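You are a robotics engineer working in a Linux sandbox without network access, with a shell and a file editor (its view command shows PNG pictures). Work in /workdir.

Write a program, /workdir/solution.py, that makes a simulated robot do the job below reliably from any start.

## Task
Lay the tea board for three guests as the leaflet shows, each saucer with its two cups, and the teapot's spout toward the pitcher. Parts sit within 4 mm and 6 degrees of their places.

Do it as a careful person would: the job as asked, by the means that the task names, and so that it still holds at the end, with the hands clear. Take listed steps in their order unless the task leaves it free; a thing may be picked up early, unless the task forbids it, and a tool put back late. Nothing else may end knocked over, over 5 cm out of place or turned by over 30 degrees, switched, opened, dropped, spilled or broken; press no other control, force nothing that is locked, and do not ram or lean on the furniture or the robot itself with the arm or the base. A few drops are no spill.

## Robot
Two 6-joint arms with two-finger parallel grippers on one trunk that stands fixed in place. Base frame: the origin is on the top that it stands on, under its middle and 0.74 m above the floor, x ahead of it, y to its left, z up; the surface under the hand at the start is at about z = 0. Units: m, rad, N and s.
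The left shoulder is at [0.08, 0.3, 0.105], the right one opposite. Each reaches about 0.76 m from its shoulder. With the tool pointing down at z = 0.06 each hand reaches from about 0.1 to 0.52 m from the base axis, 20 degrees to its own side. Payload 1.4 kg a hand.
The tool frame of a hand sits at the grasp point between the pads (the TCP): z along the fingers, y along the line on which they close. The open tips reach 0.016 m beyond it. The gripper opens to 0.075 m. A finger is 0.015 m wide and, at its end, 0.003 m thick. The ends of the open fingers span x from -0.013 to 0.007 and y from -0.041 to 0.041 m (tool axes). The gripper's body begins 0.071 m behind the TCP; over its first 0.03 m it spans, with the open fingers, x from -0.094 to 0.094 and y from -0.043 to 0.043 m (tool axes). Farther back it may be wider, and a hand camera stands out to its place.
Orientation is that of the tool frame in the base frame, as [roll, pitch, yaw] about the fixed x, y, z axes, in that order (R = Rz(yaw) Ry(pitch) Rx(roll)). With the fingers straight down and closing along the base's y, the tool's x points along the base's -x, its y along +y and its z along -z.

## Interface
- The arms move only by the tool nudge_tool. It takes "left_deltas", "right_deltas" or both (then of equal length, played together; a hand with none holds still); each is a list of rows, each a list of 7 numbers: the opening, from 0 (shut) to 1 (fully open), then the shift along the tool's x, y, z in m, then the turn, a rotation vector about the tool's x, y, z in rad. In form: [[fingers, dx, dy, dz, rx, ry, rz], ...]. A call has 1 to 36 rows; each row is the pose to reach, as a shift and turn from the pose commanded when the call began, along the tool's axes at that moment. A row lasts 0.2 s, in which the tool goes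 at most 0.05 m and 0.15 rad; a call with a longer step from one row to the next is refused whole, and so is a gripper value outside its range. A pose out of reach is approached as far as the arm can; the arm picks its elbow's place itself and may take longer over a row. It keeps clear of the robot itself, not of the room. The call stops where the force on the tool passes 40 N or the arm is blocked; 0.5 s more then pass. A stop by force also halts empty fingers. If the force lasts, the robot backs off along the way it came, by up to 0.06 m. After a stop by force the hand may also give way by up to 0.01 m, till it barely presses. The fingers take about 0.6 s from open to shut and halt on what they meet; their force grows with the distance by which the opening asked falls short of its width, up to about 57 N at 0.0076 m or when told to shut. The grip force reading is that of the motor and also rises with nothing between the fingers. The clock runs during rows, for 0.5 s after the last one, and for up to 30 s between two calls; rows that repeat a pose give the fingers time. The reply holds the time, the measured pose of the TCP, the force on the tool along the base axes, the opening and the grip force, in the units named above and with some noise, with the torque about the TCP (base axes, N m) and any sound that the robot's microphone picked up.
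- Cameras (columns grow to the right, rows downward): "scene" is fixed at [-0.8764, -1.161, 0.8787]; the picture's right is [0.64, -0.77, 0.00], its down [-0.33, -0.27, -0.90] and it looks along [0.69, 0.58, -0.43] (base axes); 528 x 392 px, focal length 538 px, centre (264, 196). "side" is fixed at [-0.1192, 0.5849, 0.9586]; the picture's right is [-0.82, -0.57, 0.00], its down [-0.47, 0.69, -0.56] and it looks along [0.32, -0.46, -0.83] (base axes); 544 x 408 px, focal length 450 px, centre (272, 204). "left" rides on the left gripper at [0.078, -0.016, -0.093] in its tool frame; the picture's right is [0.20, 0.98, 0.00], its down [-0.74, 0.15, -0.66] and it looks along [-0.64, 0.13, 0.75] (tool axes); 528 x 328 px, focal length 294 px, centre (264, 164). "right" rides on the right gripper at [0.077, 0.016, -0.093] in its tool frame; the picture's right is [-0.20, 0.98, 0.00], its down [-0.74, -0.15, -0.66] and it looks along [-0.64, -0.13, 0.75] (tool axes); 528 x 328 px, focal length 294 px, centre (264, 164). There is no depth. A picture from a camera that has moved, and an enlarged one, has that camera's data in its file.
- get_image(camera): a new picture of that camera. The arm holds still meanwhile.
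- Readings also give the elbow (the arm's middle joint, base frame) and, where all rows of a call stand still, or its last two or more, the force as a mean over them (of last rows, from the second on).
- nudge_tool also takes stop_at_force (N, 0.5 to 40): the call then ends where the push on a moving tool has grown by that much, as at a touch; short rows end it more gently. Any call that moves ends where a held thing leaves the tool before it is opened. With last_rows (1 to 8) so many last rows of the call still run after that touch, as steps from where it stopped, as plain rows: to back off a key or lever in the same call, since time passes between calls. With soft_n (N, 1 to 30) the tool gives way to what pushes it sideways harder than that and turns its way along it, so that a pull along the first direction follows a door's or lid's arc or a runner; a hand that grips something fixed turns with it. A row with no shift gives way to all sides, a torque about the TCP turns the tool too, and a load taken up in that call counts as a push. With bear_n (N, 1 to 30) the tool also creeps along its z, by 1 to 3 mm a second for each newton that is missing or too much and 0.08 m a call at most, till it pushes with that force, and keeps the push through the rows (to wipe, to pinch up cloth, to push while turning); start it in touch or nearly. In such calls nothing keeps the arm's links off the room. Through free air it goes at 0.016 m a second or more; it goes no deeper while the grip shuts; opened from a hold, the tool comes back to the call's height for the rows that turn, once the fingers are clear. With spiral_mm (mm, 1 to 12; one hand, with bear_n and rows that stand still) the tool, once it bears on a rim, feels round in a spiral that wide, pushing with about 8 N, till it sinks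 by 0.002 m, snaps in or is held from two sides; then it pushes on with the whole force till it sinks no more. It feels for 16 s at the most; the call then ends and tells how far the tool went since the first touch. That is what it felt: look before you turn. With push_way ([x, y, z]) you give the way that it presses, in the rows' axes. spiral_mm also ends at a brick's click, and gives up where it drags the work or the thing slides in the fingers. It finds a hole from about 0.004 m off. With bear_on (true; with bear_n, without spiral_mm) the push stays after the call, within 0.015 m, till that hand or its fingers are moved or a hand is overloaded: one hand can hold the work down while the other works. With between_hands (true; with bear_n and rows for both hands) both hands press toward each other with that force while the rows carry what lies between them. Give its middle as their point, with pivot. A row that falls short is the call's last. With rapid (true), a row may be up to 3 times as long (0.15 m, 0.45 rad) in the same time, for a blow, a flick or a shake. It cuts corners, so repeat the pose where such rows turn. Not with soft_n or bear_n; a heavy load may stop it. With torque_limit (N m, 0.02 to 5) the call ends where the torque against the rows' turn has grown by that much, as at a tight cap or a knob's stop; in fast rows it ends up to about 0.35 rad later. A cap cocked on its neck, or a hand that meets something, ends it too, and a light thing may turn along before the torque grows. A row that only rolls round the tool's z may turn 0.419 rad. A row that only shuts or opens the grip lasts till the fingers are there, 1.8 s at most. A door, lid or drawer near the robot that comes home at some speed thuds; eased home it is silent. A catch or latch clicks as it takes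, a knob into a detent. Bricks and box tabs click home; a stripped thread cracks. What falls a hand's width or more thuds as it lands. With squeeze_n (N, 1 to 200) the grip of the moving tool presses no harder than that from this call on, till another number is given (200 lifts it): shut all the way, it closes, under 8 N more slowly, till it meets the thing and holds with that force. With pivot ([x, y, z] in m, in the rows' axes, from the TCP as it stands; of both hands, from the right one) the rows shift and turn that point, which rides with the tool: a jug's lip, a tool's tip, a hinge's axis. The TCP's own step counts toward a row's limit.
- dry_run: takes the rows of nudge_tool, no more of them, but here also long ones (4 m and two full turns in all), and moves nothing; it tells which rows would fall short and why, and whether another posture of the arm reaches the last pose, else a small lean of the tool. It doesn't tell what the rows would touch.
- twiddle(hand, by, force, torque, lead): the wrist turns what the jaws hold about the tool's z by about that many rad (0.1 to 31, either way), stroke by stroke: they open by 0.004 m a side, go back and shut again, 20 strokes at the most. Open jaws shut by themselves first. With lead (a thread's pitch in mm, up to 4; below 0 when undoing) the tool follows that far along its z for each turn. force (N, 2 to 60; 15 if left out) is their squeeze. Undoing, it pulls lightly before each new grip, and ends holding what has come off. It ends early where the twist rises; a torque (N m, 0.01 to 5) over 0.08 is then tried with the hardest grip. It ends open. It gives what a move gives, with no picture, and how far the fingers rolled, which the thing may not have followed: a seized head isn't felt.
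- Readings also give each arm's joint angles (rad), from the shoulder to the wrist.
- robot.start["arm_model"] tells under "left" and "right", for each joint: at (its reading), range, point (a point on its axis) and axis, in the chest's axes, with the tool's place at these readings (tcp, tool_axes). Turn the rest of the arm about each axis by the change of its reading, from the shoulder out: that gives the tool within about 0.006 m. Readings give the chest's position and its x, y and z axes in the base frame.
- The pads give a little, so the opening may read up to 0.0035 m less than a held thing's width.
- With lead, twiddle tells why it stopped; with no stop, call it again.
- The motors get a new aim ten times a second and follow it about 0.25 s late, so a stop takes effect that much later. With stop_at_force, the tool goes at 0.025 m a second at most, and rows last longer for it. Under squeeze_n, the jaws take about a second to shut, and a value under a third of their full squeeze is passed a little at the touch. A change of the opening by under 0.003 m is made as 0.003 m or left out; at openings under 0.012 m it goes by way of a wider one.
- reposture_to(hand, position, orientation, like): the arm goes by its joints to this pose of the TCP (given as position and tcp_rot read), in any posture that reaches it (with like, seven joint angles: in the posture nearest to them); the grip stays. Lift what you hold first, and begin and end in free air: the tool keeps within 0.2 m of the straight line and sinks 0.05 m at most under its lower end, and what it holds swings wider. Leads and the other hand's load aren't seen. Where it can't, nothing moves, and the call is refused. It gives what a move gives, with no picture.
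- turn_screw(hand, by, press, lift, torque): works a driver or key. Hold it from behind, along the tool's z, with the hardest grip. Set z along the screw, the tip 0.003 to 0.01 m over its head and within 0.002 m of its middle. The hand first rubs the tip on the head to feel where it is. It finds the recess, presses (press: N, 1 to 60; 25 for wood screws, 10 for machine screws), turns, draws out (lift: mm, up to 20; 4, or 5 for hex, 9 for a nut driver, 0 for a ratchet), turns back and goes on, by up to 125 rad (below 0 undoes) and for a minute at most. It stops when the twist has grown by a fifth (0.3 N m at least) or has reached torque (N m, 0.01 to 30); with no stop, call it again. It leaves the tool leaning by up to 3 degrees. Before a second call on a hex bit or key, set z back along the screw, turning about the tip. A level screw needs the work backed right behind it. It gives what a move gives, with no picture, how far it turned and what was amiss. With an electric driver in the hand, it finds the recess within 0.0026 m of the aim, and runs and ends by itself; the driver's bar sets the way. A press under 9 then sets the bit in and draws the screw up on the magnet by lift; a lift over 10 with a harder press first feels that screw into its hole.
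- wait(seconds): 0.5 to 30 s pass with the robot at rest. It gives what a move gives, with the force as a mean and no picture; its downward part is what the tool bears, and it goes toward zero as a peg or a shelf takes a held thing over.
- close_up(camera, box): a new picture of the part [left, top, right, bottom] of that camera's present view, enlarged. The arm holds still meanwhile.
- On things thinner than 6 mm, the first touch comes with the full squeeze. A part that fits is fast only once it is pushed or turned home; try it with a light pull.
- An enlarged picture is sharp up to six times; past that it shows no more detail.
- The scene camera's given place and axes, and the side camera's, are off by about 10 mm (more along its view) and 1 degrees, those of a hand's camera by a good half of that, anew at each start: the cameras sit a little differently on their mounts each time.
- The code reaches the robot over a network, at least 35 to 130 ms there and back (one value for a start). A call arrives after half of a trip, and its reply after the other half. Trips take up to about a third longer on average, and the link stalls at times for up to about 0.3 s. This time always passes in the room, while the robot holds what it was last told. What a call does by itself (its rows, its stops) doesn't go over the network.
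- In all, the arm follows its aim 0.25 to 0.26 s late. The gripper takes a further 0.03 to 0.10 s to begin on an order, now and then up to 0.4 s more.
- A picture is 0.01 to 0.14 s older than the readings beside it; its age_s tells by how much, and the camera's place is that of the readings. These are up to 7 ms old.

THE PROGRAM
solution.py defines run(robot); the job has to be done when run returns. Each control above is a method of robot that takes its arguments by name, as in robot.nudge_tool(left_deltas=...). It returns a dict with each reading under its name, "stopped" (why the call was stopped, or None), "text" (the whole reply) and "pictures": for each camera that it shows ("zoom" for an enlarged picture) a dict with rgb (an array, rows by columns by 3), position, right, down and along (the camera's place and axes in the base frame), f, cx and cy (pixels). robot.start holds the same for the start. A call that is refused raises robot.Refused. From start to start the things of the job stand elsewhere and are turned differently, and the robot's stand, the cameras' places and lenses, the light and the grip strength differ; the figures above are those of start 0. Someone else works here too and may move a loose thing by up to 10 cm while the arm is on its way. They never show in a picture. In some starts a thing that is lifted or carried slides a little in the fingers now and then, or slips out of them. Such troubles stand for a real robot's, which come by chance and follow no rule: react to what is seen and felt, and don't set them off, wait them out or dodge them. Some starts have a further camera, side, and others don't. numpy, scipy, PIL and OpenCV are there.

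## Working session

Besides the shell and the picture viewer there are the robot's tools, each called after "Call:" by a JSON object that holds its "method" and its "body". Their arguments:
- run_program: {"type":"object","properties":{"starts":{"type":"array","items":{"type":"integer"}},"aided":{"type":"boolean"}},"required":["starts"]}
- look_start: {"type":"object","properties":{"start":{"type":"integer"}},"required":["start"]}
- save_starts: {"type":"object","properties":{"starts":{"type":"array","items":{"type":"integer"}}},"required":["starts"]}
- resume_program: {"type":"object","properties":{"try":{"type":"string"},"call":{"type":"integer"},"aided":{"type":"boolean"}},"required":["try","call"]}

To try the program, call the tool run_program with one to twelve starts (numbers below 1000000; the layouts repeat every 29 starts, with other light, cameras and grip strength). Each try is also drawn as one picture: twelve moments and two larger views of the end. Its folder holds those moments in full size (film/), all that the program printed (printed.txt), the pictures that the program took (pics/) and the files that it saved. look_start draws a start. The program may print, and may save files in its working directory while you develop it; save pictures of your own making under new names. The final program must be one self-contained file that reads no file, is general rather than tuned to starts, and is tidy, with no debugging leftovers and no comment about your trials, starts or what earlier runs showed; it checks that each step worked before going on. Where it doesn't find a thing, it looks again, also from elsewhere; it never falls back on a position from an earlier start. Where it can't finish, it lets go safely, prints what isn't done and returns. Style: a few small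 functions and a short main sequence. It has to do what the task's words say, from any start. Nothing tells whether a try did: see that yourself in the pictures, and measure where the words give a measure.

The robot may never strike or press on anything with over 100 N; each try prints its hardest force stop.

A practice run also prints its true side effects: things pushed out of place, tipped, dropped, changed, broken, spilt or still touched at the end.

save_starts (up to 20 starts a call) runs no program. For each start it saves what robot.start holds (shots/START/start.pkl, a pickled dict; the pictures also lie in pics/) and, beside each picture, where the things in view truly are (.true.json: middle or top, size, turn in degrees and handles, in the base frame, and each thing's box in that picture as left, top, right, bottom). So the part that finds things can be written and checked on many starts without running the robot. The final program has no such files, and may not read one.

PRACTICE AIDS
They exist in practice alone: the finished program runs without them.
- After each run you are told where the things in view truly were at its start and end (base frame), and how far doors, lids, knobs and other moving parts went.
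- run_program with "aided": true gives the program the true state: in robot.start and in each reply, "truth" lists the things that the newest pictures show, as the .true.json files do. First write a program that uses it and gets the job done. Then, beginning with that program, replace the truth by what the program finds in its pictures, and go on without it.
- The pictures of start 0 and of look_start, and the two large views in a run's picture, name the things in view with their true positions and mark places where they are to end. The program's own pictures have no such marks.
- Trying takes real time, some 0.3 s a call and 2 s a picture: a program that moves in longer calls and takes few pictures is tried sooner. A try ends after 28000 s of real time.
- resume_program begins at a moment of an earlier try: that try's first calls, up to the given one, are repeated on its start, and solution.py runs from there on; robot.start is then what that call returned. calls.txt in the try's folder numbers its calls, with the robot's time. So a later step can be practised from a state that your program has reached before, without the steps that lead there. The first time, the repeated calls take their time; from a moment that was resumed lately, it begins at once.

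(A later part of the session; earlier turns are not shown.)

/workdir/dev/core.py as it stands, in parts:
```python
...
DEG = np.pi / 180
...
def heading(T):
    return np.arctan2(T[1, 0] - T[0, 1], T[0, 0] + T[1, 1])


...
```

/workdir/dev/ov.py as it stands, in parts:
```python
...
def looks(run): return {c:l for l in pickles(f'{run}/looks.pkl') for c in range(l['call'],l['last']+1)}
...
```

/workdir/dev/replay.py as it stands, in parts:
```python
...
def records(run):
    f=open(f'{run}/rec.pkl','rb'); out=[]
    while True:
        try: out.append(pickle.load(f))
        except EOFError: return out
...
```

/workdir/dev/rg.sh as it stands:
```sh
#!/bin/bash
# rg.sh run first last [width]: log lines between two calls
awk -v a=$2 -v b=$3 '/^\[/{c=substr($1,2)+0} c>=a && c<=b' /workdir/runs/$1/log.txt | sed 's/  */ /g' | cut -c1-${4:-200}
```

```bash
cd /workdir/dev; ./rg.sh 034_start26 237 310 260; cat tr.py; python tr.py 034_start26 237 794 pitcher | awk 'NR%8==1' | head -40
```

```text
[237 317s] PLACED lid [-0.4 0. -0.1 0. 0. -0.3]
[237 317s] PLAN pitcher 1.2 right tilt 45 45 at [ 597. -185.9 0.1] 
 see pitcher:151=83
 see brush:109=93 pitcher:151=84<W2.5:77[ 0.5 0.2 -0. -0. -0. -4.1]>
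[244 326s] grasp [ 0.6 -0.1 -1.2 -0.1 0.1 0.1]
 see board:391/439/698=86/91/92 teapot:33/226/103=94/86/91 pan:0/47/33=-/85/100 grate:0/330/117=-/81/88 brush:97/0/96=99/-/82 pitcher:143/165/0=89/83/- infuser:63/90/46=81/75/95
 see board:421/444/725=86/91/93 teapot:69/223/104=88/86/95 pan:0/86/33=-/87/100 grate:0/416/125=-/79/87 brush:97/23/88=99/100/84 pitcher:143/157/0=89/83/- infuser:55/73/46=87/94/94
[259 344s] lower [-0.3 -0.5 6. -0. 0.3 -0. ] F [ 4.3 1.8 -0.6] gap 56.7
[261 347s] circle 2.2 [0.4 0.2 2.2] [ 0.6 0.2 2.2 0. -0.4 -0. ] F [2. 0.5 0.5]
 see board:457/477/751=89/91/94 teapot:80/226/104=87/84/94 pan:0/130/36=-/95/100 grate:0/447/108=-/79/87 brush:95/50/87=98/100/80 pitcher:142/139/0=88/82/- infuser:56/91/43=84/78/97
[266 349s] down [-0.7 -0.4 0.7 0.1 -0.5 0.2] F [ 3. 0.5 -0.3] gap 56.7
 see board:423/493/754=86/92/94 teapot:98/227/119=90/87/96 pan:0/142/41=-/96/100 grate:0/434/135=-/76/88 brush:127/55/70=98/100/94 pitcher:161/181/0=94/91/- infuser:53/85/64=84/78/92
[271 353s] PLACED pitcher [-0. 0.4 -0.4 -0. -0.1 0.7]
[271 353s] PLAN strainer 0.9 right tilt 25 25 at [ 503.8 -389.6 -0. ] 
 see strainer:203=89
 see strainer:214=87
[276 363s] grasp [-1.2 -0.9 0.7 0.1 0.2 -0.1]
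 see board:125/234/611=95/96/91 teapot:159/155/0=89/88/- grate:364/35/35=88/77/94 pitcher:114/171/77=89/86/89 infuser:79/84/0=76/82/- strainer:201/152/90=79/84/87 lid:127/149/0=81/89/-
 see board:173/283/613=96/94/91 teapot:116/191/0=89/86/- pan:77/0/0=98/-/- grate:353/85/37=83/88/91 pitcher:104/135/61=92/78/97 infuser:52/70/0=83/92/- strainer:204/154/97=80/84/85
[288 377s] lower [0.4 0.2 9.3 0.1 0. 0.1] F [1.7 1.2 0.3] gap 56.3
[290 381s] circle 2.2 [-0.9 0. 0.6] [-0.8 -0.5 0.2 0.1 -0. 0.1] F [2.4 2.2 1.1]
 see board:178/323/631=95/92/93 teapot:119/220/0=85/86/- pan:73/39/0=99/78/- grate:357/182/35=85/81/88 pitcher:63/100/22=92/83/83 infuser:58/90/0=81/79/- strainer:182/117/91=84/82/86
[294 382s] down [-0.3 -1. -0. 0.1 -0. 0.2] F [3.3 1.9 1.5] gap 56.2
 see board:241/335/573=93/94/93 teapot:150/225/0=88/86/- grate:322/182/0=88/81/- pitcher:74/101/47=89/86/93 infuser:79/54/0=78/84/- strainer:189/159/133=90/84/82 lid:114/145/0=84/89/-
[299 385s] PLACED strainer [-0.4 -0.1 0. -0.1 0.1 0.2]
[299 385s] PLAN block 2.1 right tilt -10 -10 at [ 341.1 -447.1 0.3] ('spot', array([ 357.7, -129.7]))
 see block:335=84
 see block:385=89
[304 396s] grasp [-0.7 0.7 -0.3 -0.1 -0.1 0.1]
[307 405s] STOP stopped in row 13 (right hand): the held thing left the tool | 
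[307 405s] TROUBLE it slipped out of the fingers
[308 406s] STOP | 4 (row 4: joint 4 at its end (1 is at the shoulder); short by 0.012
[309 408s] SEARCH block
"""tr.py run first last word...: calls with the truth of things"""
from replay import *
np.set_printoptions(precision=1,suppress=True,linewidth=200)
R=records('/workdir/runs/'+sys.argv[1])
for k in range(int(sys.argv[2]),int(sys.argv[3])+1):
    n,kw,r=R[k]; T=[t for t in r.get('truth',[]) if any(w in t['name'] for w in sys.argv[4:])]; s=''
    for h in('left','right'):
        if h+'_deltas' in kw: s=f"{len(kw[h+'_deltas'])} {np.array(kw[h+'_deltas'][-1])*[1,1e3,1e3,1e3,57,57,57]} p{np.array(r[h+'_position'])*1e3} F{np.array(r[h+'_ft_force'])} g{r[h+'_finger_gap']*1e3:.1f}"
    print(k,s or n,*[f"{t['name'].split()[-1]}{[round(c*1e3) for c in t['centre']]} y{t['yaw']:.0f} t{t['tilt']} z{[round(c*1e3) for c in t['foot_top_z']]}" for t in T] if n=='get_image' else '')
237 close_up
245 2 [0. 0. 0. 0. 0. 0. 0.] p[ 596.2 -188.4   66.1] F[-1.3  0.   0. ] g56.7
253 close_up
261 10 [ 0.   0.   0.2 -0.  -0.   0.  -0. ] p[418.8 -21.6  89.1] F[2.  0.5 0.5] g56.7
269 get_image pitcher[416, -18, 53] y-79 t0 z[20, 86]
277 2 [0. 0. 0. 0. 0. 0. 0.] p[ 502.6 -389.8   27.3] F[ 0.5 -0.3  0. ] g56.3
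285 close_up
293 close_up
301 get_image pitcher[416, -18, 53] y-79 t0 z[20, 86]
309 2 [1. 0. 0. 0. 0. 0. 0.] p[ 319.1 -344.9  183. ] F[ 0.2 -0.1 -1. ] g74.9
317 15 [   1.  -107.   -73.8   86.9  -16.1  -46.1  -26. ] p[ 273.7 -373.5   54.2] F[ 0.1 -0.3  2.5] g74.9
325 27 [   0.     1.1   87.2    0.7  -10.9   38.5 -145.2] p[ 352.5 -316.5   54.2] F[ 1.  -0.5  1. ] g65.2
333 get_image pitcher[416, -18, 53] y-79 t0 z[20, 86]
341 3 [ 0.6 -7.8  0.1 37.1 -0.2 -0.5  0.3] p[ 328.2 -338.4   75.7] F[ 1.2 -0.4  1.1] g45.4
349 9 [ 1.   8.  60.6 16.4 -3.3 27.9 43.6] p[336.7 -85.2 170.5] F[ 0.6 -0.1  1. ] g75.1
357 get_image pitcher[416, -18, 53] y-79 t0 z[20, 86]
365 get_image pitcher[416, -18, 53] y-79 t0 z[20, 86]
373 29 [   0.8 -131.4  -10.8  -49.7  -54.5   -0.6  149.7] p[ 359.2 -263.   173.9] F[-0.9 -1.7 -1.6] g61.9
381 get_image pitcher[416, -18, 53] y-79 t0 z[20, 86]
389 2 [1. 0. 0. 0. 0. 0. 0.] p[171.  -60.7  45.2] F[ 0.8  1.1 -0.2] g74.9
397 24 [   1.  -281.8 -516.3 -191.   -33.9  -37.2  106.4] p[206.1  50.9 139.8] F[ 0.4 -1.9 -0.3] g71.8
405 2 [0. 0. 0. 0. 0. 0. 0.] p[169.3 -63.4  56.5] F[ 1.5 -3.1  2. ] g28.6
413 close_up
421 close_up
429 get_image pitcher[416, -18, 53] y-79 t0 z[20, 86]
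437 23 [   0.   -45.4  113.9 -119.5   40.8  -72.    95. ] p[417.6 240.2 134.6] F[ 2.8 -1.5  0.2] g11.3
445 2 [ 0.   1.9 -1.6  0.9 -0.1  0.1 -0.6] p[419.4 239.1 122.2] F[-1.   1.1  0.6] g11.3
453 10 [ 0.   1.8  0.6 -1.7 -0.   0.  -0. ] p[418.6 239.8 108.6] F[ 2.  -1.7 -0.7] g11.3
461 close_up
469 2 [0. 0. 0. 0. 0. 0. 0.] p[541.8  43.5  22.7] F[-1.  -0.2  1.2] g11.0
477 4 [  0.5   6.4  -0.3 -58.   -0.   -0.   -0. ] p[322.9 344.3  66.6] F[ 0.1  0.1 -1.7] g36.0
485 1 [ 0.3 -0.1 -2.5 -0.5 -0.  -0.4 -0.3] p[313.  384.5  13.5] F[-0.4  0.5 -0.3] g24.7
493 get_image pitcher[416, -18, 53] y-79 t0 z[20, 86]
501 2 [ 0.   6.4 -0.9  4.6  0.2  0.3  0.2] p[385.7 239.7 115.3] F[ 1.2 -1.1  1. ] g11.3
509 2 [0.5 0.  0.  0.  0.  0.  0. ] p[385.2 241.4  99.7] F[-0.5 -0.8  0.7] g36.4
517 3 [ 0.9 -8.7 -2.4 34.5  0.2  0.3  0.3] p[380.  507.9  50.7] F[ 0.5 -0.1  0.7] g66.4
525 close_up
533 10 [ 0.  -0.2 -0.1  0.  -0.  -0.   0. ] p[315.4 191.2  44.6] F[ 0.1 -0.1  0.6] g49.5
541 close_up
549 2 [  0.   -1.2   0.1 -14.9  -0.   -0.   -0. ] p[217.7 424.5  38.7] F[ 0.   0.1 -2.5] g49.5
```

```bash
cd /workdir/dev; cat src/p2b_models.py; cat ov.py
```

```text
def board_shape():
    saucers = [pocket((-60, y), 25.8, 49.8, 17.8, 20.5, 25, 1.5) for y in (-113, 0, 113)]
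    return Shape(slab(100, 180, [(17, 0), (17, 23), (15, 25)]), *saucers, well((42, -118), 24, 20, 25, 1.5),
                 pocket((42, 25), 29.8, 62.8, 11.6, 8, 25, 1.5), pocket((42, 140), 33.7, 15.7, 6, 14, 25, 1.5))


def grate_shape():
    slots = [Bar([(z, x - 1.7, x + 1.7, -17.6, 17.6) for z in (-1, 17.7)], cut=True)
             for x in (-51, -42, -33, 33, 42, 51)]
    return Shape(slab(62.1, 29.1, [(6.3, 0), (7.4, 1.2), (7.4, 6.2), (10.9, 6.2), (10.9, 16.6), (10, 17.5)]),
                 well((0, 0), 22.7, 13, 17.5, 0.8), *slots)


def teapot_shape():
    body = [(20.6, 0), (21.6, 1), (21.6, 5.7), (28.6, 9), (36, 19), (37.4, 29), (35.6, 38), (31.1, 46), (26, 50.8),
            (26, 60.8), (21.8, 60.8), (21.8, 51), (30, 38), (30, 22), (18, 8)]
    handle = [(-31, 43), (-48.5, 51.5), (-60.4, 42.8), (-60.9, 33.4), (-55.2, 23.3), (-45.9, 19.2), (-33, 16.7)]
    spout = [(34, 23.8, 7.8), (48.1, 30.2, 6.3), (54.2, 43.6, 5), (64.3, 56.2, 3.6)]
    return Shape(Sweep(body), Tube([(x, z, 3.6) for x, z in handle]), Tube(spout))


def scoop_shape():
    outline = [(84.4, 6.3, 4.9), (98, 11.1, 4.8), (127.6, 11.2, 0.8), (138, 6, -6)]
    walls = [Bar([(z, -6, top, *sorted((side * y, side * (y - 2.3)))) for z, y, top in outline[:3]])
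             for side in (-1, 1)]
    return Shape(peg(HANDLE), Bar([(z, -6, -2.2, -y, y) for z, y, _ in outline]), *walls)


def finger_shape(side, extra=0.0):
    sections = [(-58, -72, 6.8, 2.8, 24.5), (-38, -49.3, 6.8, 1.8, 17.1), (-18, -32, 6.6, 0.7, 8.5),
                (2, -14.7, 6.3, -0.3, 4.1), (13.9 + extra, -4.7, 6, 0, 2.6)]
    return Shape(Bar([(z, x0 - extra, x1 + extra, *sorted((side * (y0 - extra), side * (y1 + extra))))
                      for z, x0, x1, y0, y1 in sections]))


def finger_points(gap):
    return np.vstack([(FINGER_BODY + [0, gap / 2, 0]) * [1, side, 1] for side in FINGERS])


HANDLE = [(0, 4), (2, 6), (84.3, 6)]
SHAPES = {
    "board": board_shape(),
    "pan": Shape(slab(62, 29, [(10.7, 0), (10.7, 29.4), (7.9, 29.4), (7.9, 3.4)])),
    "grate": grate_shape(),
    "teapot": teapot_shape(),
    "infuser": Shape(Sweep([(19.3, 0), (21.3, 2.5), (21.3, 38), (26, 38), (26, 46.9), (24.9, 48), (17.9, 48),
                            (17.9, 2)])),
    "lid": Shape(Sweep([(15, 0), (17.3, 2.2), (17.3, 7), (26, 7), (26, 10.2), (16.8, 14.9), (6.4, 17.4), (7.1, 20),
                        (7.1, 29.6), (4, 32)])),
    "pitcher": Shape(Sweep([(23.1, 0), (23.1, 6.1), (26.9, 13), (28.4, 20), (28.6, 65.8), (25.2, 65.8), (25, 22),
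                            (19.6, 8.5)], lip=(5.8, 0.31, 45))),
    "strainer": Shape(Sweep([(22.4, 0), (23.8, 1.2), (23.8, 7), (28.9, 7), (28.9, 19), (26.2, 19), (17.1, 3.3)])),
    "block": Shape(slab(33, 15, [(5.5, 0), (5.5, 49), (4.5, 50)]),
                   *(peg([(10, 6.4), (48.4, 6.4), (50, 8), (51, 8)], x, cut=True) for x in (-18, 18))),
    "scoop": scoop_shape(),
    "brush": Shape(peg(HANDLE), Sweep([(5.2, 84), (5.2, 96), (5.7, 110), (4, 121), (0.8, 130)])),
    "saucer": Shape(slab(49.1, 25.1, [(17.1, 0), (17.1, 12.6), (15.6, 14.1)]),
                    well((-27, 0), 12, 9.2, 14.1, 1.1), well((22, 0), 15, 9.2, 14.1, 1.1)),
    "aroma cup": Shape(Sweep([(11.3, 0), (11.3, 5.6), (15.4, 13.4), (15.8, 49), (14.8, 50), (13.1, 50), (13, 18),
                              (9, 9)])),
    "tasting cup": Shape(Sweep([(14.4, 0), (14.4, 6.4), (21.7, 13.8), (23, 20), (23.5, 29.5), (20.8, 29.5), (17, 14),
                                (11.7, 7)])),
}
TINTED = {"brush": Shape(peg([(0, 6), (96, 6)]))}
FINGERS = {side: finger_shape(side) for side in (-1, 1)}
FINGER_SCREENS = {side: finger_shape(side, extra=1.5) for side in (-1, 1)}
FINGER_HEEL = Shape(Bar([(-66, -94, -45, 2, 25), (-47, -94, -45, 2, 21), (-44, -72, -45, 2, 20), (-33, -50, -45, 1, 16)]))
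FINGER_BODY = np.vstack([FINGERS[1].clouds[0] + [0, 0, 1.8 * MM], FINGERS[1].skin, thinned(FINGER_HEEL.creases[0], 6 * MM)])
PALM = box((-94, -62, -90), (10, 62, -56))
LINK_SCREENS = {1: box((-40, -45, -40), (40, 45, 300)), 2: box((-30, -40, -20), (280, 40, 100)),
                3: box((-40, -40, -40), (115, 40, 80)), 6: box((-82, -38, -205), (-6, 38, -90))}
HAND_BODY = np.vstack([crust((-94, -45, -101), (8, 45, -68)), crust((-80, -35, -205), (-8, 35, -95), 20),
                       crust((-8, -22, -150), (80, 22, -115), 20)])
FOREARM_BODY = crust((-30, -35, 20), (280, 35, 95), 35)
CAMERA_BODY = crust((-14, -11, -25), (14, 11, 2), 8)
LEAFLET = Shape(Bar([(0, -3, 150, -215, 215), (280, 115, 150, -215, 215)]))
FOOT = Shape(slab(36, 100, [(2, 0), (2, 4)]), Sweep([(45, 0), (45, 150)]))
POLE = Shape(Sweep([(50, 0), (50, 40)], at=(-5, 0)), Tube([(-5, 30, 32), (-5, 80, 32), (-60, 400, 32)]))
# The robot keeps these balls round its hand (x, y, z, radius) off its trunk and its upper arm.
HAND_BALLS = np.array([(-7, 34, -5, 44), (-7, -34, -5, 44), (-61, 36, -68, 60), (-61, -36, -68, 60), (0, 50, -57, 41),
                       (0, -50, -57, 41), (-44, 0, -151, 46), (78, -16, -117, 42)]) * MM
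TRUNK = Shape(*(Bar([(z, 47, 73, y - 82, y + 82) for z in (-50, 43)]) for y in (-300, 300)),
              Tube([(-5, -50, 21), (-5, 90, 21)]))
UPPER_ARM_BODY = Tube([(-4, 0, 22), (-4, 264, 22)])
PARKED_ARM = Shape(Sweep([(65, -9), (65, 500)], core=(170, 0), at=(165, 0)))


"""ov.py run call[r][:thing]... : overlays from looks.pkl, enlarged round a thing"""
import sys,pickle,types; from core import *; from mont import mont,Image; from replay import records,files
def pickles(path):
    f=open(path,'rb'); out=[]
    while True:
        try: out.append(pickle.load(f))
        except EOFError: return out
def looks(run): return {c:l for l in pickles(f'{run}/looks.pkl') for c in range(l['call'],l['last']+1)}
def scene(run,c,l,R):
    W=World(); p=dict(next(iter(R[c][2]['pictures'].values())),rgb=np.array(Image.open(files(run)[c]))[...,:3]); name=R[c][1]['camera']; W.fixtures.append((LEAFLET,l['leaflet']))
    N=types.SimpleNamespace; arms=[N(q=0,gap=g,assume=lambda q:0,screens=lambda gap,L=L,H=H:Arm.screens(N(hand=N(pose=H),foot=N(pose=np.eye(4)),chain=N(links=L)),gap)) for s,(L,H,g) in l['links'].items() if s==name or name in('scene','side')]
    for n,T in l['poses'].items(): W.things[n].local,W.things[n].known=T,True
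    return W,View(N(pose=l['cameras'][name]),p,arms)
def draw(W,v,focus=None,size=640,marks=True):
    back=v.room; c,s=np.zeros(2),size/v.size[0]; h=int(size*v.size[1]/v.size[0])
    if focus:
        t=W.things[focus]; u=v.pixels(moved(back@t.pose,t.shape.skin)); w=np.ptp(u,axis=0).max()*1.25+20; s=size/w; c=(u.min(0)+u.max(0))/2-w/2; h=size
    g=(v.rgb/max(np.percentile(v.rgb,99),60)).clip(0,1)**0.6*255
    im=cv2.warpAffine(g.astype('u1'),np.array([[s,0,-c[0]*s],[0,s,-c[1]*s]]),(size,h),flags=cv2.INTER_CUBIC)
    for t in W.known() if marks else []:
        T=back@t.pose
        if not v.contains(moved(T,t.shape.skin)).any(): continue
        for u in (v.pixels(moved(T,v.edges(t.shape,T,W.screens(v,t))[0]))-c)*s: cv2.circle(im,(int(u[0]*16),int(u[1]*16)),14,(255,255,0) if t.name==focus else (0,255,255),-1,cv2.LINE_AA,4)
    return im
if __name__=='__main__':
    run='/workdir/runs/'+sys.argv[1]; L=looks(run); R=records(run); ims=[]; size=640 if len(sys.argv)<7 else 500
    for a in sys.argv[2:]:
        c,_,f=a.partition(':'); raw=c.endswith('r'); c=min(L,key=lambda k:abs(k-int(c.rstrip('r')))); im=draw(*scene(run,c,L[c],R),f.replace('_',' ') or None,size,marks=not raw); cv2.putText(im,str(c),(5,20),0,.7,(255,0,255),2); ims.append(im)
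    h=max(i.shape[0] for i in ims); ims=[np.pad(i,((0,h-i.shape[0]),(0,0),(0,0))) for i in ims]
    Image.fromarray(mont(ims,2 if len(ims)<5 else 3)).save('a.png')
```

```bash
cd /workdir/dev; python - <<'E'
from ov import *
run='/workdir/runs/034_start26'; R=records(run); L=looks(run)
for c in sorted(L):
    if 237<c<275 or c>770:
        tr=[t for t in R[c][2].get('truth',[]) if 'pitcher' in t['name']]
        T=L[c]['poses']['pitcher']; print(c,R[c][0],R[c][1].get('camera'),np.round(T[:3,3]*1e3),round(heading(T)/DEG,1),tr and (tr[0]['yaw'],tr[0]['tilt']))
E
python ov.py 034_start26 242:pitcher 269:pitcher 270:pitcher 269r:pitcher
```

```text
239 get_image right [ 597. -186.    0.] 34.8 (-138.0, 0)
241 get_image right [ 598. -185.    0.] 30.7 (-138.0, 0)
248 get_image right [417. -24.  45.] 91.0 (-78.0, 2)
249 close_up scene [417. -24.  45.] 91.0 (-78.0, 2)
250 close_up side [417. -24.  45.] 91.0 (-78.0, 2)
252 get_image right [415. -19.  30.] 90.5 (-79.0, 0)
253 close_up scene [415. -19.  30.] 90.5 (-79.0, 0)
254 close_up side [415. -19.  30.] 90.5 (-79.0, 0)
264 get_image right [413. -18.  21.] 90.3 (-79.0, 0)
265 close_up scene [413. -18.  21.] 90.3 (-79.0, 0)
266 close_up side [413. -18.  21.] 90.3 (-79.0, 0)
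269 get_image right [413. -17.  20.] 90.9 (-79.0, 0)
270 close_up scene [413. -17.  20.] 90.9 (-79.0, 0)
271 close_up side [413. -17.  20.] 90.9 (-79.0, 0)
273 get_image right [413. -18.  20.] 90.9 (-79.0, 0)
771 close_up side [413. -18.  20.] 90.4 (-79.0, 0)
774 get_image left [413. -18.  20.] 90.4 (-79.0, 0)
775 close_up scene [413. -18.  20.] 90.4 (-79.0, 0)
776 close_up side [413. -18.  20.] 90.4 (-79.0, 0)
778 get_image left [413. -18.  20.] 90.4 (-79.0, 0)
780 get_image left [413. -18.  20.] 90.4 (-79.0, 0)
782 get_image left [413. -18.  20.] 90.4 (-79.0, 0)
784 get_image left [413. -18.  20.] 90.4 (-79.0, 0)
787 get_image right [413. -18.  20.] 90.4 (-79.0, 0)
789 get_image right [413. -18.  20.] 90.4 (-79.0, 0)
```

View /workdir/dev/a.png

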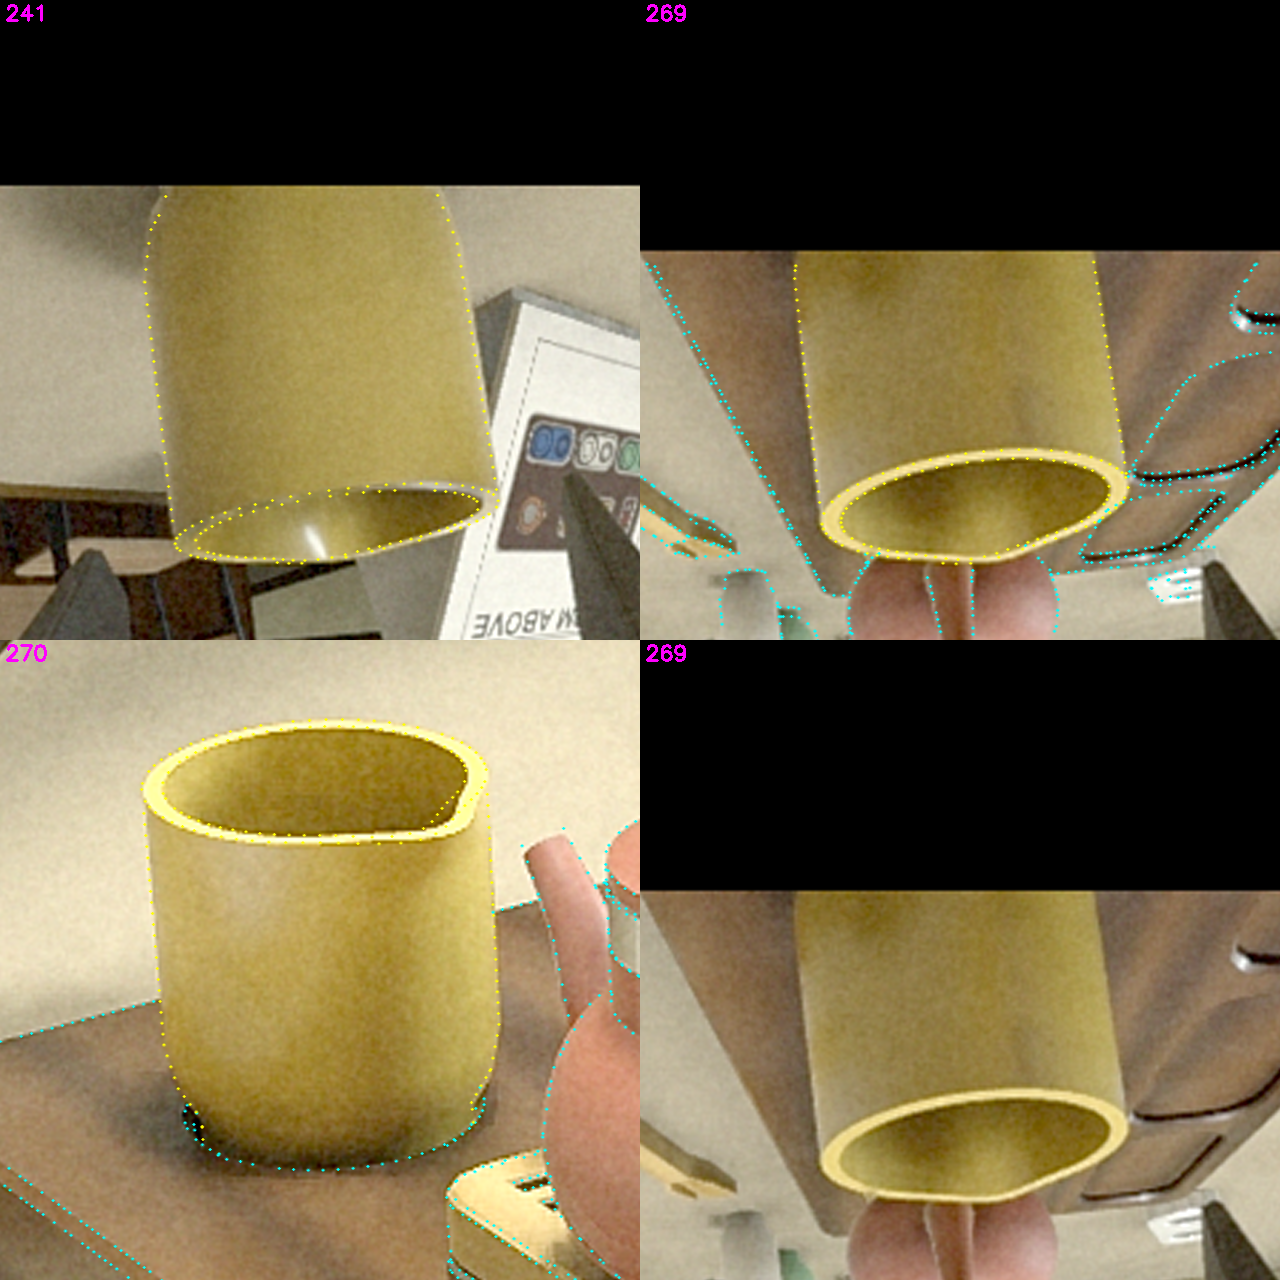

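```bash
cd /workdir/dev; cat src/p4_vision.py; sed -n '/^class Sweep/,/^class [A-Z][a-z]*[(:]/p' src/p2_shapes.py | head -75
```

```text
# ---------------------------------------------------------------- pictures

def tones(rgb, blur=0.8):
    """Brightness and two hues on a log scale, which shade and colour cast only shift."""
    mix = np.array([[0.33, 0.33, 0.33], [1.2, -1.2, 0], [0.6, 0.6, -1.2]], np.float32)
    return cv2.transform(np.log(cv2.GaussianBlur(rgb.astype(np.float32), (0, 0), blur) + 12), mix)


TABLE, GREY, YELLOW, RED, GREEN, BLUE, DARK = range(7)


def table_hue(views):
    """The commonest hue in the brighter half of the pictures."""
    samples = [tones(view.rgb)[::4, ::4].reshape(-1, 3) for view in views]
    hues = np.vstack([s[s[:, 0] > np.median(s[:, 0]), 1:] for s in samples])
    counts, red, yellow = np.histogram2d(*hues.T, 200, [(-1, 1)] * 2)
    i, j = np.unravel_index(cv2.GaussianBlur(counts, (0, 0), 2).argmax(), counts.shape)
    return np.array([red[i], yellow[j]])


class View:
    """A camera's picture, and how the arms that may show in it stood. Points are in the camera's frame."""

    def __init__(self, camera, picture, arms=()):
        self.camera, self.stances, self.anchored = camera, [(arm, arm.q, arm.gap) for arm in arms], False
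        self.rgb, self.focal = picture["rgb"], picture["f"]
        self.centre = np.array([picture["cx"], picture["cy"]]) - 0.5
        self.size = np.array(self.rgb.shape[1::-1])

    @property
    def room(self):
        """The room's pose in the camera's frame. Puts the arms' models as they stood."""
        for arm, q, _ in self.stances:
            arm.assume(q)
        return inv(self.camera.pose)

    @cached_property
    def hues(self):
        """How much redder and how much yellower than the table each pixel is."""
        hues = tones(self.rgb, 1.0)[..., 1:] - self.camera.table_hue
        table = hues[np.abs(hues).max(-1) < 0.06]
        red, yellow = np.moveaxis(hues - (np.median(table, 0) if len(table) > 5000 else 0), -1, 0)
        return red - 0.25 * yellow, yellow

    @cached_property
    def colours(self):
        red, yellow = self.hues
        tests = [self.rgb.max(-1) < 14, yellow < -0.45, red < -0.12, red > 0.08, yellow > 0.18, yellow < -0.1]
        return np.select(tests, [DARK, BLUE, GREEN, RED, YELLOW, GREY], TABLE).astype(np.uint8)

    def pixels(self, points):
        return self.centre + self.focal * points[..., :2] / np.maximum(points[..., 2:], 0.01)

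    def contains(self, points):
        pixels = self.pixels(points)
        return (points[..., 2] > 0.02) & (pixels > 3).all(-1) & (pixels < self.size - 4).all(-1)

    def silhouette(self, shapes):
        mask = np.zeros(self.rgb.shape[:2], np.uint8)
        for shape, pose in shapes:
            for lump in shape.lumps:
                points = moved(pose, lump)
                if self.contains(points).any():
                    hull = cv2.convexHull(np.round(self.pixels(points[points[:, 2] > 0.01])).astype(np.int32))
                    cv2.fillConvexPoly(mask, hull, 1)
        return mask > 0

    def edges(self, shape, pose, screens):
        """The shape's edge points and tangents, in its own frame, that no screen (shape, pose) hides."""
        eye = inv(pose)[:3, 3]
        points, tangents = shape.edges(eye)
        seen = moved(pose, points)
        k = np.flatnonzero(self.contains(seen) & (np.abs(np.sum(tangents * unit(eye - points), 1)) < 0.97))
        k = k[one_per_cell(np.c_[self.pixels(seen[k]), seen[k, 2] * 1000], 3.0)]
        k = k[~shape.hides(points[k], eye)]
        k = k[one_per_cell(self.pixels(seen[k]), 3.0)]
        for screen, place in screens:
            back = inv(place)
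            k = k[~screen.hides(moved(back, seen[k]), back[:3, 3])]
        return points[k], tangents[k]

    def linearise(self, pose, points, tangents):
        """Pixels, normals across the edges, and how the pixels move with a step of the pose."""
        seen, along = moved(pose, points), tangents @ pose[:3, :3].T
        slope = seen[:, :2] / seen[:, 2:]
        along = along[:, :2] - slope * along[:, 2:]
        by_shift = np.dstack([np.tile(np.eye(2), (len(seen), 1, 1)), -slope]) @ pose[:3, :3]
        by_shift *= self.focal / seen[:, 2, None, None]
        return self.pixels(seen), unit(along[:, ::-1] * [-1, 1]), np.dstack([by_shift, np.cross(points[:, None], by_shift)])


class Patch:
    """The part of a view round some pixels."""

    def __init__(self, view, pixels, border):
        self.corner = np.maximum(pixels.min(0) - border, 0).astype(int)
        (left, top), (right, bottom) = self.corner, (pixels.max(0) + border).astype(int)
        self.tones = tones(view.rgb[top:bottom, left:right])

    def search(self, pixels, normals, motion, prior):
        """The step within the prior that lays the most edge points on edges, by guided sampling."""
        rng = np.random.default_rng(0)
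        some = rng.permutation(len(pixels))[:250]
        root = np.linalg.cholesky(prior)
        motion = (motion[some] @ root).reshape(-1, 6).T
        way = np.round(np.arctan2(normals[some, 1], normals[some, 0]) * 8 / np.pi).astype(int) % 8
        maps, last = self._edge_maps(), np.array(self.tones.shape[1::-1]) - 1
        mean, scatter = np.zeros(6), np.eye(6)
        for width, count in ((7, 1500), (7, 600), (3, 500), (3, 400), (3, 300), (1, 300), (1, 300)):
            tries = np.vstack([mean, mean + rng.standard_normal((count, 6)) @ np.linalg.cholesky(scatter).T])
            at = pixels[some] - self.corner + 0.5 + (tries @ motion).reshape(count + 1, -1, 2)
            at = np.clip(at, 0, last).astype(int)
            score = 0.3 * maps[width][way, at[..., 1], at[..., 0]].sum(1) - 0.5 * np.sum(tries ** 2, 1)
            best = tries[np.argsort(-score)[:24]]
            mean, scatter = best[:12].mean(0), 1.3 * np.cov(best.T) + 0.08 * scatter
        return root @ mean

    def _edge_maps(self):
        """Edge strength in eight directions, widened by each of three amounts."""
        gx, gy = (cv2.Sobel(self.tones, -1, k, 1 - k, scale=1 / 8) for k in (1, 0))
        xx, xy, yy = (cv2.GaussianBlur(np.einsum("ijk,ijk->ij", a, b), (0, 0), 0.8) for a, b in ((gx, gx), (gx, gy), (gy, gy)))
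        c, s = (f(np.arange(8, dtype=np.float32) * np.pi / 8)[:, None, None] for f in (np.cos, np.sin))
        maps = np.sqrt(np.maximum(xx * c * c + 2 * xy * c * s + yy * s * s, 0))
        maps = np.maximum(maps - 1.3 * np.roll(maps, 4, 0), 0)
        maps /= maps + 0.03
        return {w: np.array([cv2.GaussianBlur(cv2.dilate(m, np.ones((w, w))), (0, 0), w / 2) for m in maps])
                for w in (7, 3, 1)}

    def match(self, pixels, normals, width):
        """For each edge point, the offset across it to the likeliest edge, and how clear that is."""
        across = np.arange(-11, 12) / 2
        profile = 0
        for aside in (-1.3, 0, 1.3):
            at = (pixels - self.corner + aside * normals[:, ::-1] * [-1, 1])[:, None] + across[:, None] * normals[:, None]
            profile += cv2.remap(self.tones, at.astype(np.float32), None, cv2.INTER_CUBIC, borderMode=cv2.BORDER_REPLICATE)
        strength = np.linalg.norm(profile[:, 2:] - profile[:, :-2], axis=-1) / 3
        before, here, after = strength[:, :-2], strength[:, 1:-1], strength[:, 2:]
        merit = ((here >= before) & (here > after)) * (here / (here + 0.05)) ** 2 * np.exp(-(across[2:-2] / width) ** 2 / 2)
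        pick = np.arange(len(pixels)), merit.argmax(1)
        before, here, after = before[pick], here[pick], after[pick]
        fine = np.clip((before - after) / np.minimum(before - 2 * here + after, -1e-9), -1, 1) / 4
        return across[2:-2][pick[1]] + fine, (merit[pick] > 0) * np.clip((here - 0.01) / 0.04, 0, 1)


@dataclass
class Fit:
    """A shape fitted to a picture: the step from the expected pose, and what the edges say about it."""
    step: np.ndarray
    info: np.ndarray
    pull: np.ndarray
    doubt: float
    count: int
    hits: float
    surprise: float = 0.0


def fit_edges(view, shape, pose, prior, screens):
    """Fits the shape near pose; None if too little of it is in view."""
    step = np.zeros(6)
    edges = view.edges(shape, pose, screens)
    if len(edges[0]) < 20:
        return None
    pixels, normals, motion = view.linearise(pose, *edges)
    doubt = np.sqrt(np.einsum("nij,jk,nik->n", motion, prior, motion).mean())
    patch = Patch(view, pixels, 12 + 2.5 * doubt)
    if doubt > 2:
        step = patch.search(pixels, normals, motion, prior)
        edges = view.edges(shape, pose @ pose_of(step), screens)
        if len(edges[0]) < 20:
            return None
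    stiffness = np.linalg.inv(prior)
    for width in (2.5, 2, 1.5, 1.2, 1.2):
        pixels, normals, motion = view.linearise(pose @ pose_of(step), *edges)
        rows = np.einsum("ni,nij->nj", normals, motion)
        offset, clear = patch.match(pixels, normals, width)
        weighted = rows.T * clear / (1 + (offset / (0.6 * width)) ** 2)
        info, pull = weighted @ rows, weighted @ (offset + rows @ step)
        step = np.linalg.solve(info + stiffness, pull)
    return Fit(step, info, pull, doubt, len(offset), np.mean(np.minimum(2 * clear, 1) * np.exp(-(offset / 1.2) ** 4)))


class Sweep:
    """A profile of (offset, z) points swept round a rectangle of half sides `core`."""

    def __init__(self, profile, core=(0, 0), at=(0, 0), cut=False, lip=None):
        self.profile, self.core, self.at = (np.array(v, float) * MM for v in (profile, core, (*at, 0)))
        self.cut, self.lip = cut, lip
        sides = np.diff(self.profile, axis=0)
        normals = np.vstack([[0, -1], unit(sides[:, ::-1] * [1, -1]), [0, 1]])
        sharp = np.sum(normals[1:] * normals[:-1], 1) < 0.83
        blend = unit(normals[1:] + normals[:-1])
        section = [[*self.profile[0], 0, -1]]
        for k, side in enumerate(sides):
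            ends = [[*self.profile[j], *(normals[k + 1] if sharp[j] else blend[j])] for j in (k, k + 1)]
            section += list(np.linspace(*ends, int(np.linalg.norm(side) / (2 * MM)) + 2))
        section = np.array(section + [[*self.profile[-1], 0, 1]])
        self.grid, outward = self._sweep(section[:, :2])
        self.normals = np.dstack([outward * section[:, 2:3], 0 * outward[..., :1] + section[:, 3:]])
        rings = self._sweep(self.profile[sharp])[0]
        self.creases = rings.reshape(-1, 3), unit(np.roll(rings, 1, 0) - np.roll(rings, -1, 0)).reshape(-1, 3)
        self.lumps = [self.grid.reshape(-1, 3)]

    def _sweep(self, section):
        corners = self.core * [(1, 1), (-1, 1), (-1, -1), (1, -1), (1, 1)]
        ring = []
        for k in range(4):
            arc = np.linspace(k, k + 1, 16, endpoint=False) * np.pi / 2
            count = int(self.core[k % 2] / MM)
            ring += [(*corners[k], angle) for angle in arc]
            ring += [(*p, (k + 1) * np.pi / 2) for p in np.linspace(corners[k], corners[k + 1], count, endpoint=False)]
        ring = np.array(ring)[:, None]
        outward = np.dstack([np.cos(ring[..., 2]), np.sin(ring[..., 2])])
        points = np.dstack([ring[..., :2] + outward * section[:, :1], 0 * ring[..., :1] + section[:, 1:]])
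        points[..., :2] += outward * self._bulge(points)[..., None]
        return points + self.at, outward

    def _bulge(self, X):
        """How far a pouring lip (reach, half angle, height where it begins) stands out toward +x."""
        if self.lip is None:
            return np.zeros(X.shape[:-1])
        reach, angle, foot = self.lip
        around = np.exp(-(np.arctan2(X[..., 1], X[..., 0]) / angle) ** 2)
        up = np.clip((X[..., 2] - foot * MM) / (self.profile[:, 1].max() - foot * MM), 0, 1.1)
        return reach * MM * around * up ** 2

    @cached_property
    def _table(self):
        """Signed distances to the profile on a fine grid: its corner, its cell size and the values."""
        cell = 0.2 * MM
        corner = np.array([-3 * MM, self.profile[:, 1].min() - 3 * MM])
        closed = np.vstack([[-4 * MM, self.profile[0, 1]], self.profile, [-4 * MM, self.profile[-1, 1]]])
        outline = (closed - corner) / cell
        solid = np.zeros(outline.max(0).astype(int)[::-1] + 16, np.uint8)
        cv2.fillPoly(solid, [np.round(outline * 16).astype(np.int32)], 1, shift=4)
        outside, inside = (cv2.distanceTransform(m, cv2.DIST_L2, 5) for m in (1 - solid, solid))
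        return corner, cell, (outside - np.maximum(inside - 1, 0)) * cell

    def distance(self, X):
        corner, cell, table = self._table
        X = X - self.at
        x, y = np.abs(X[..., 0]) - self.core[0], np.abs(X[..., 1]) - self.core[1]
        offset = np.hypot(np.maximum(x, 0), np.maximum(y, 0)) - self._bulge(X)
        u, v = (offset - corner[0]) / cell, (X[..., 2] - corner[1]) / cell
        col, row = np.clip(u, 0, table.shape[1] - 1), np.clip(v, 0, table.shape[0] - 1)
        return table[(row + 0.5).astype(int), (col + 0.5).astype(int)] + np.hypot(u - col, v - row) * cell


class Tube:
```

```bash
cd /workdir/dev; python - <<'E'
from ov import *
import glob,os
# yaw error of pitcher and teapot at the end, over all aided runs
for run in sorted(glob.glob('/workdir/runs/03[0-4]_start*')):
    if not os.path.exists(run+'/looks.pkl'): continue
    R=records(run); out=[]
    for w in ('pitcher','teapot','scoop'):
        tr=[t for r in R for t in r[2].get('truth',[]) if t['name'].endswith(w)]
        out.append(f"{w} {tr[-1]['yaw']:.0f} z{tr[-1]['centre'][2]*1e3:.0f} t{tr[-1]['tilt']}" if tr else '')
    print(run[14:],*out,sep='  ')
E
```

```text
030_start0  pitcher -90 z53 t0  teapot -90 z76 t0  scoop -90 z93 t0
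030_start10  pitcher -90 z53 t0  teapot -91 z76 t0  scoop -90 z93 t0
030_start1028  pitcher -90 z53 t0  teapot -90 z76 t0  scoop -90 z93 t0
030_start1029  pitcher -5 z-60738 t86  teapot -90 z76 t0  scoop 6 z6 t90
030_start1030  pitcher -89 z53 t0  teapot -90 z76 t0  scoop -89 z93 t0
030_start1031  pitcher -88 z53 t0  teapot -90 z76 t0  scoop -90 z93 t0
030_start1032  pitcher -91 z53 t0  teapot -89 z76 t0  scoop 14 z6 t90
030_start12  pitcher -90 z53 t0  teapot -91 z76 t0  scoop -91 z93 t0
030_start6  pitcher -91 z53 t0  teapot -90 z76 t0  scoop -90 z93 t0
030_start8  pitcher -90 z53 t0  teapot -90 z76 t0  scoop -91 z93 t0
031_start11  pitcher 104 z33 t0  teapot -90 z76 t0  scoop 15 z6 t90
031_start18  pitcher 100 z33 t0  teapot -90 z76 t0  scoop -4 z6 t90
031_start19  pitcher -90 z53 t0  teapot -90 z76 t0  scoop -92 z93 t0
031_start2  pitcher -89 z53 t0  teapot -92 z76 t0  scoop -90 z93 t0
031_start20  pitcher -91 z53 t0  teapot -91 z76 t0  scoop -90 z93 t0
031_start21  pitcher -90 z53 t0  teapot -90 z76 t0  scoop -91 z93 t0
031_start4  pitcher -89 z53 t0  teapot -91 z76 t0  scoop -90 z93 t0
031_start5  pitcher -88 z53 t0  teapot -90 z76 t0  scoop -92 z93 t0
031_start7  pitcher -89 z53 t0  teapot -91 z76 t0  scoop -91 z93 t0
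031_start9  pitcher -90 z53 t0  teapot -90 z76 t0  scoop -90 z93 t0
033_start11  pitcher -90 z53 t0  teapot -90 z76 t0  scoop -89 z93 t0
033_start18  pitcher 100 z33 t0  teapot -83 z31 t0  scoop -4 z6 t90
033_start20  pitcher -90 z53 t0  teapot -90 z76 t0  scoop -89 z93 t0
033_start22  pitcher -90 z53 t0  teapot -90 z76 t0  scoop -90 z93 t0
033_start23  pitcher -87 z53 t0  teapot -91 z76 t0  scoop -89 z93 t0
033_start24  pitcher -91 z53 t0  teapot -90 z76 t0  scoop -91 z93 t0
033_start25  pitcher -90 z53 t0  teapot -90 z76 t0  scoop -90 z93 t0
033_start26  pitcher -138 z33 t0  teapot -88 z30 t180  scoop 8 z6 t90
033_start27  pitcher -90 z53 t0  teapot -90 z76 t0  scoop -90 z93 t0
033_start28  pitcher -89 z53 t0  teapot -90 z76 t0  scoop -90 z93 t0
034_start1034  pitcher -89 z53 t0  teapot -92 z76 t0  scoop -91 z93 t0
034_start1036  pitcher -91 z53 t0  teapot -90 z76 t0  scoop -90 z93 t0
034_start1038  pitcher -91 z53 t0  teapot -89 z76 t0  scoop -88 z93 t0
034_start1040  pitcher -89 z53 t0  teapot -90 z76 t0  scoop -92 z93 t0
034_start1044  pitcher -90 z53 t0  teapot -91 z76 t0  scoop -90 z28 t91
034_start1046  pitcher -90 z53 t0  teapot -91 z76 t0  scoop -91 z93 t0
034_start1049  pitcher -90 z53 t0  teapot -92 z76 t0  scoop 0 z93 t0
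034_start18  pitcher -87 z53 t0  teapot 162 z31 t0  scoop -2 z6 t90
034_start26  pitcher -79 z53 t0  teapot -87 z76 t0  scoop -90 z93 t0
```

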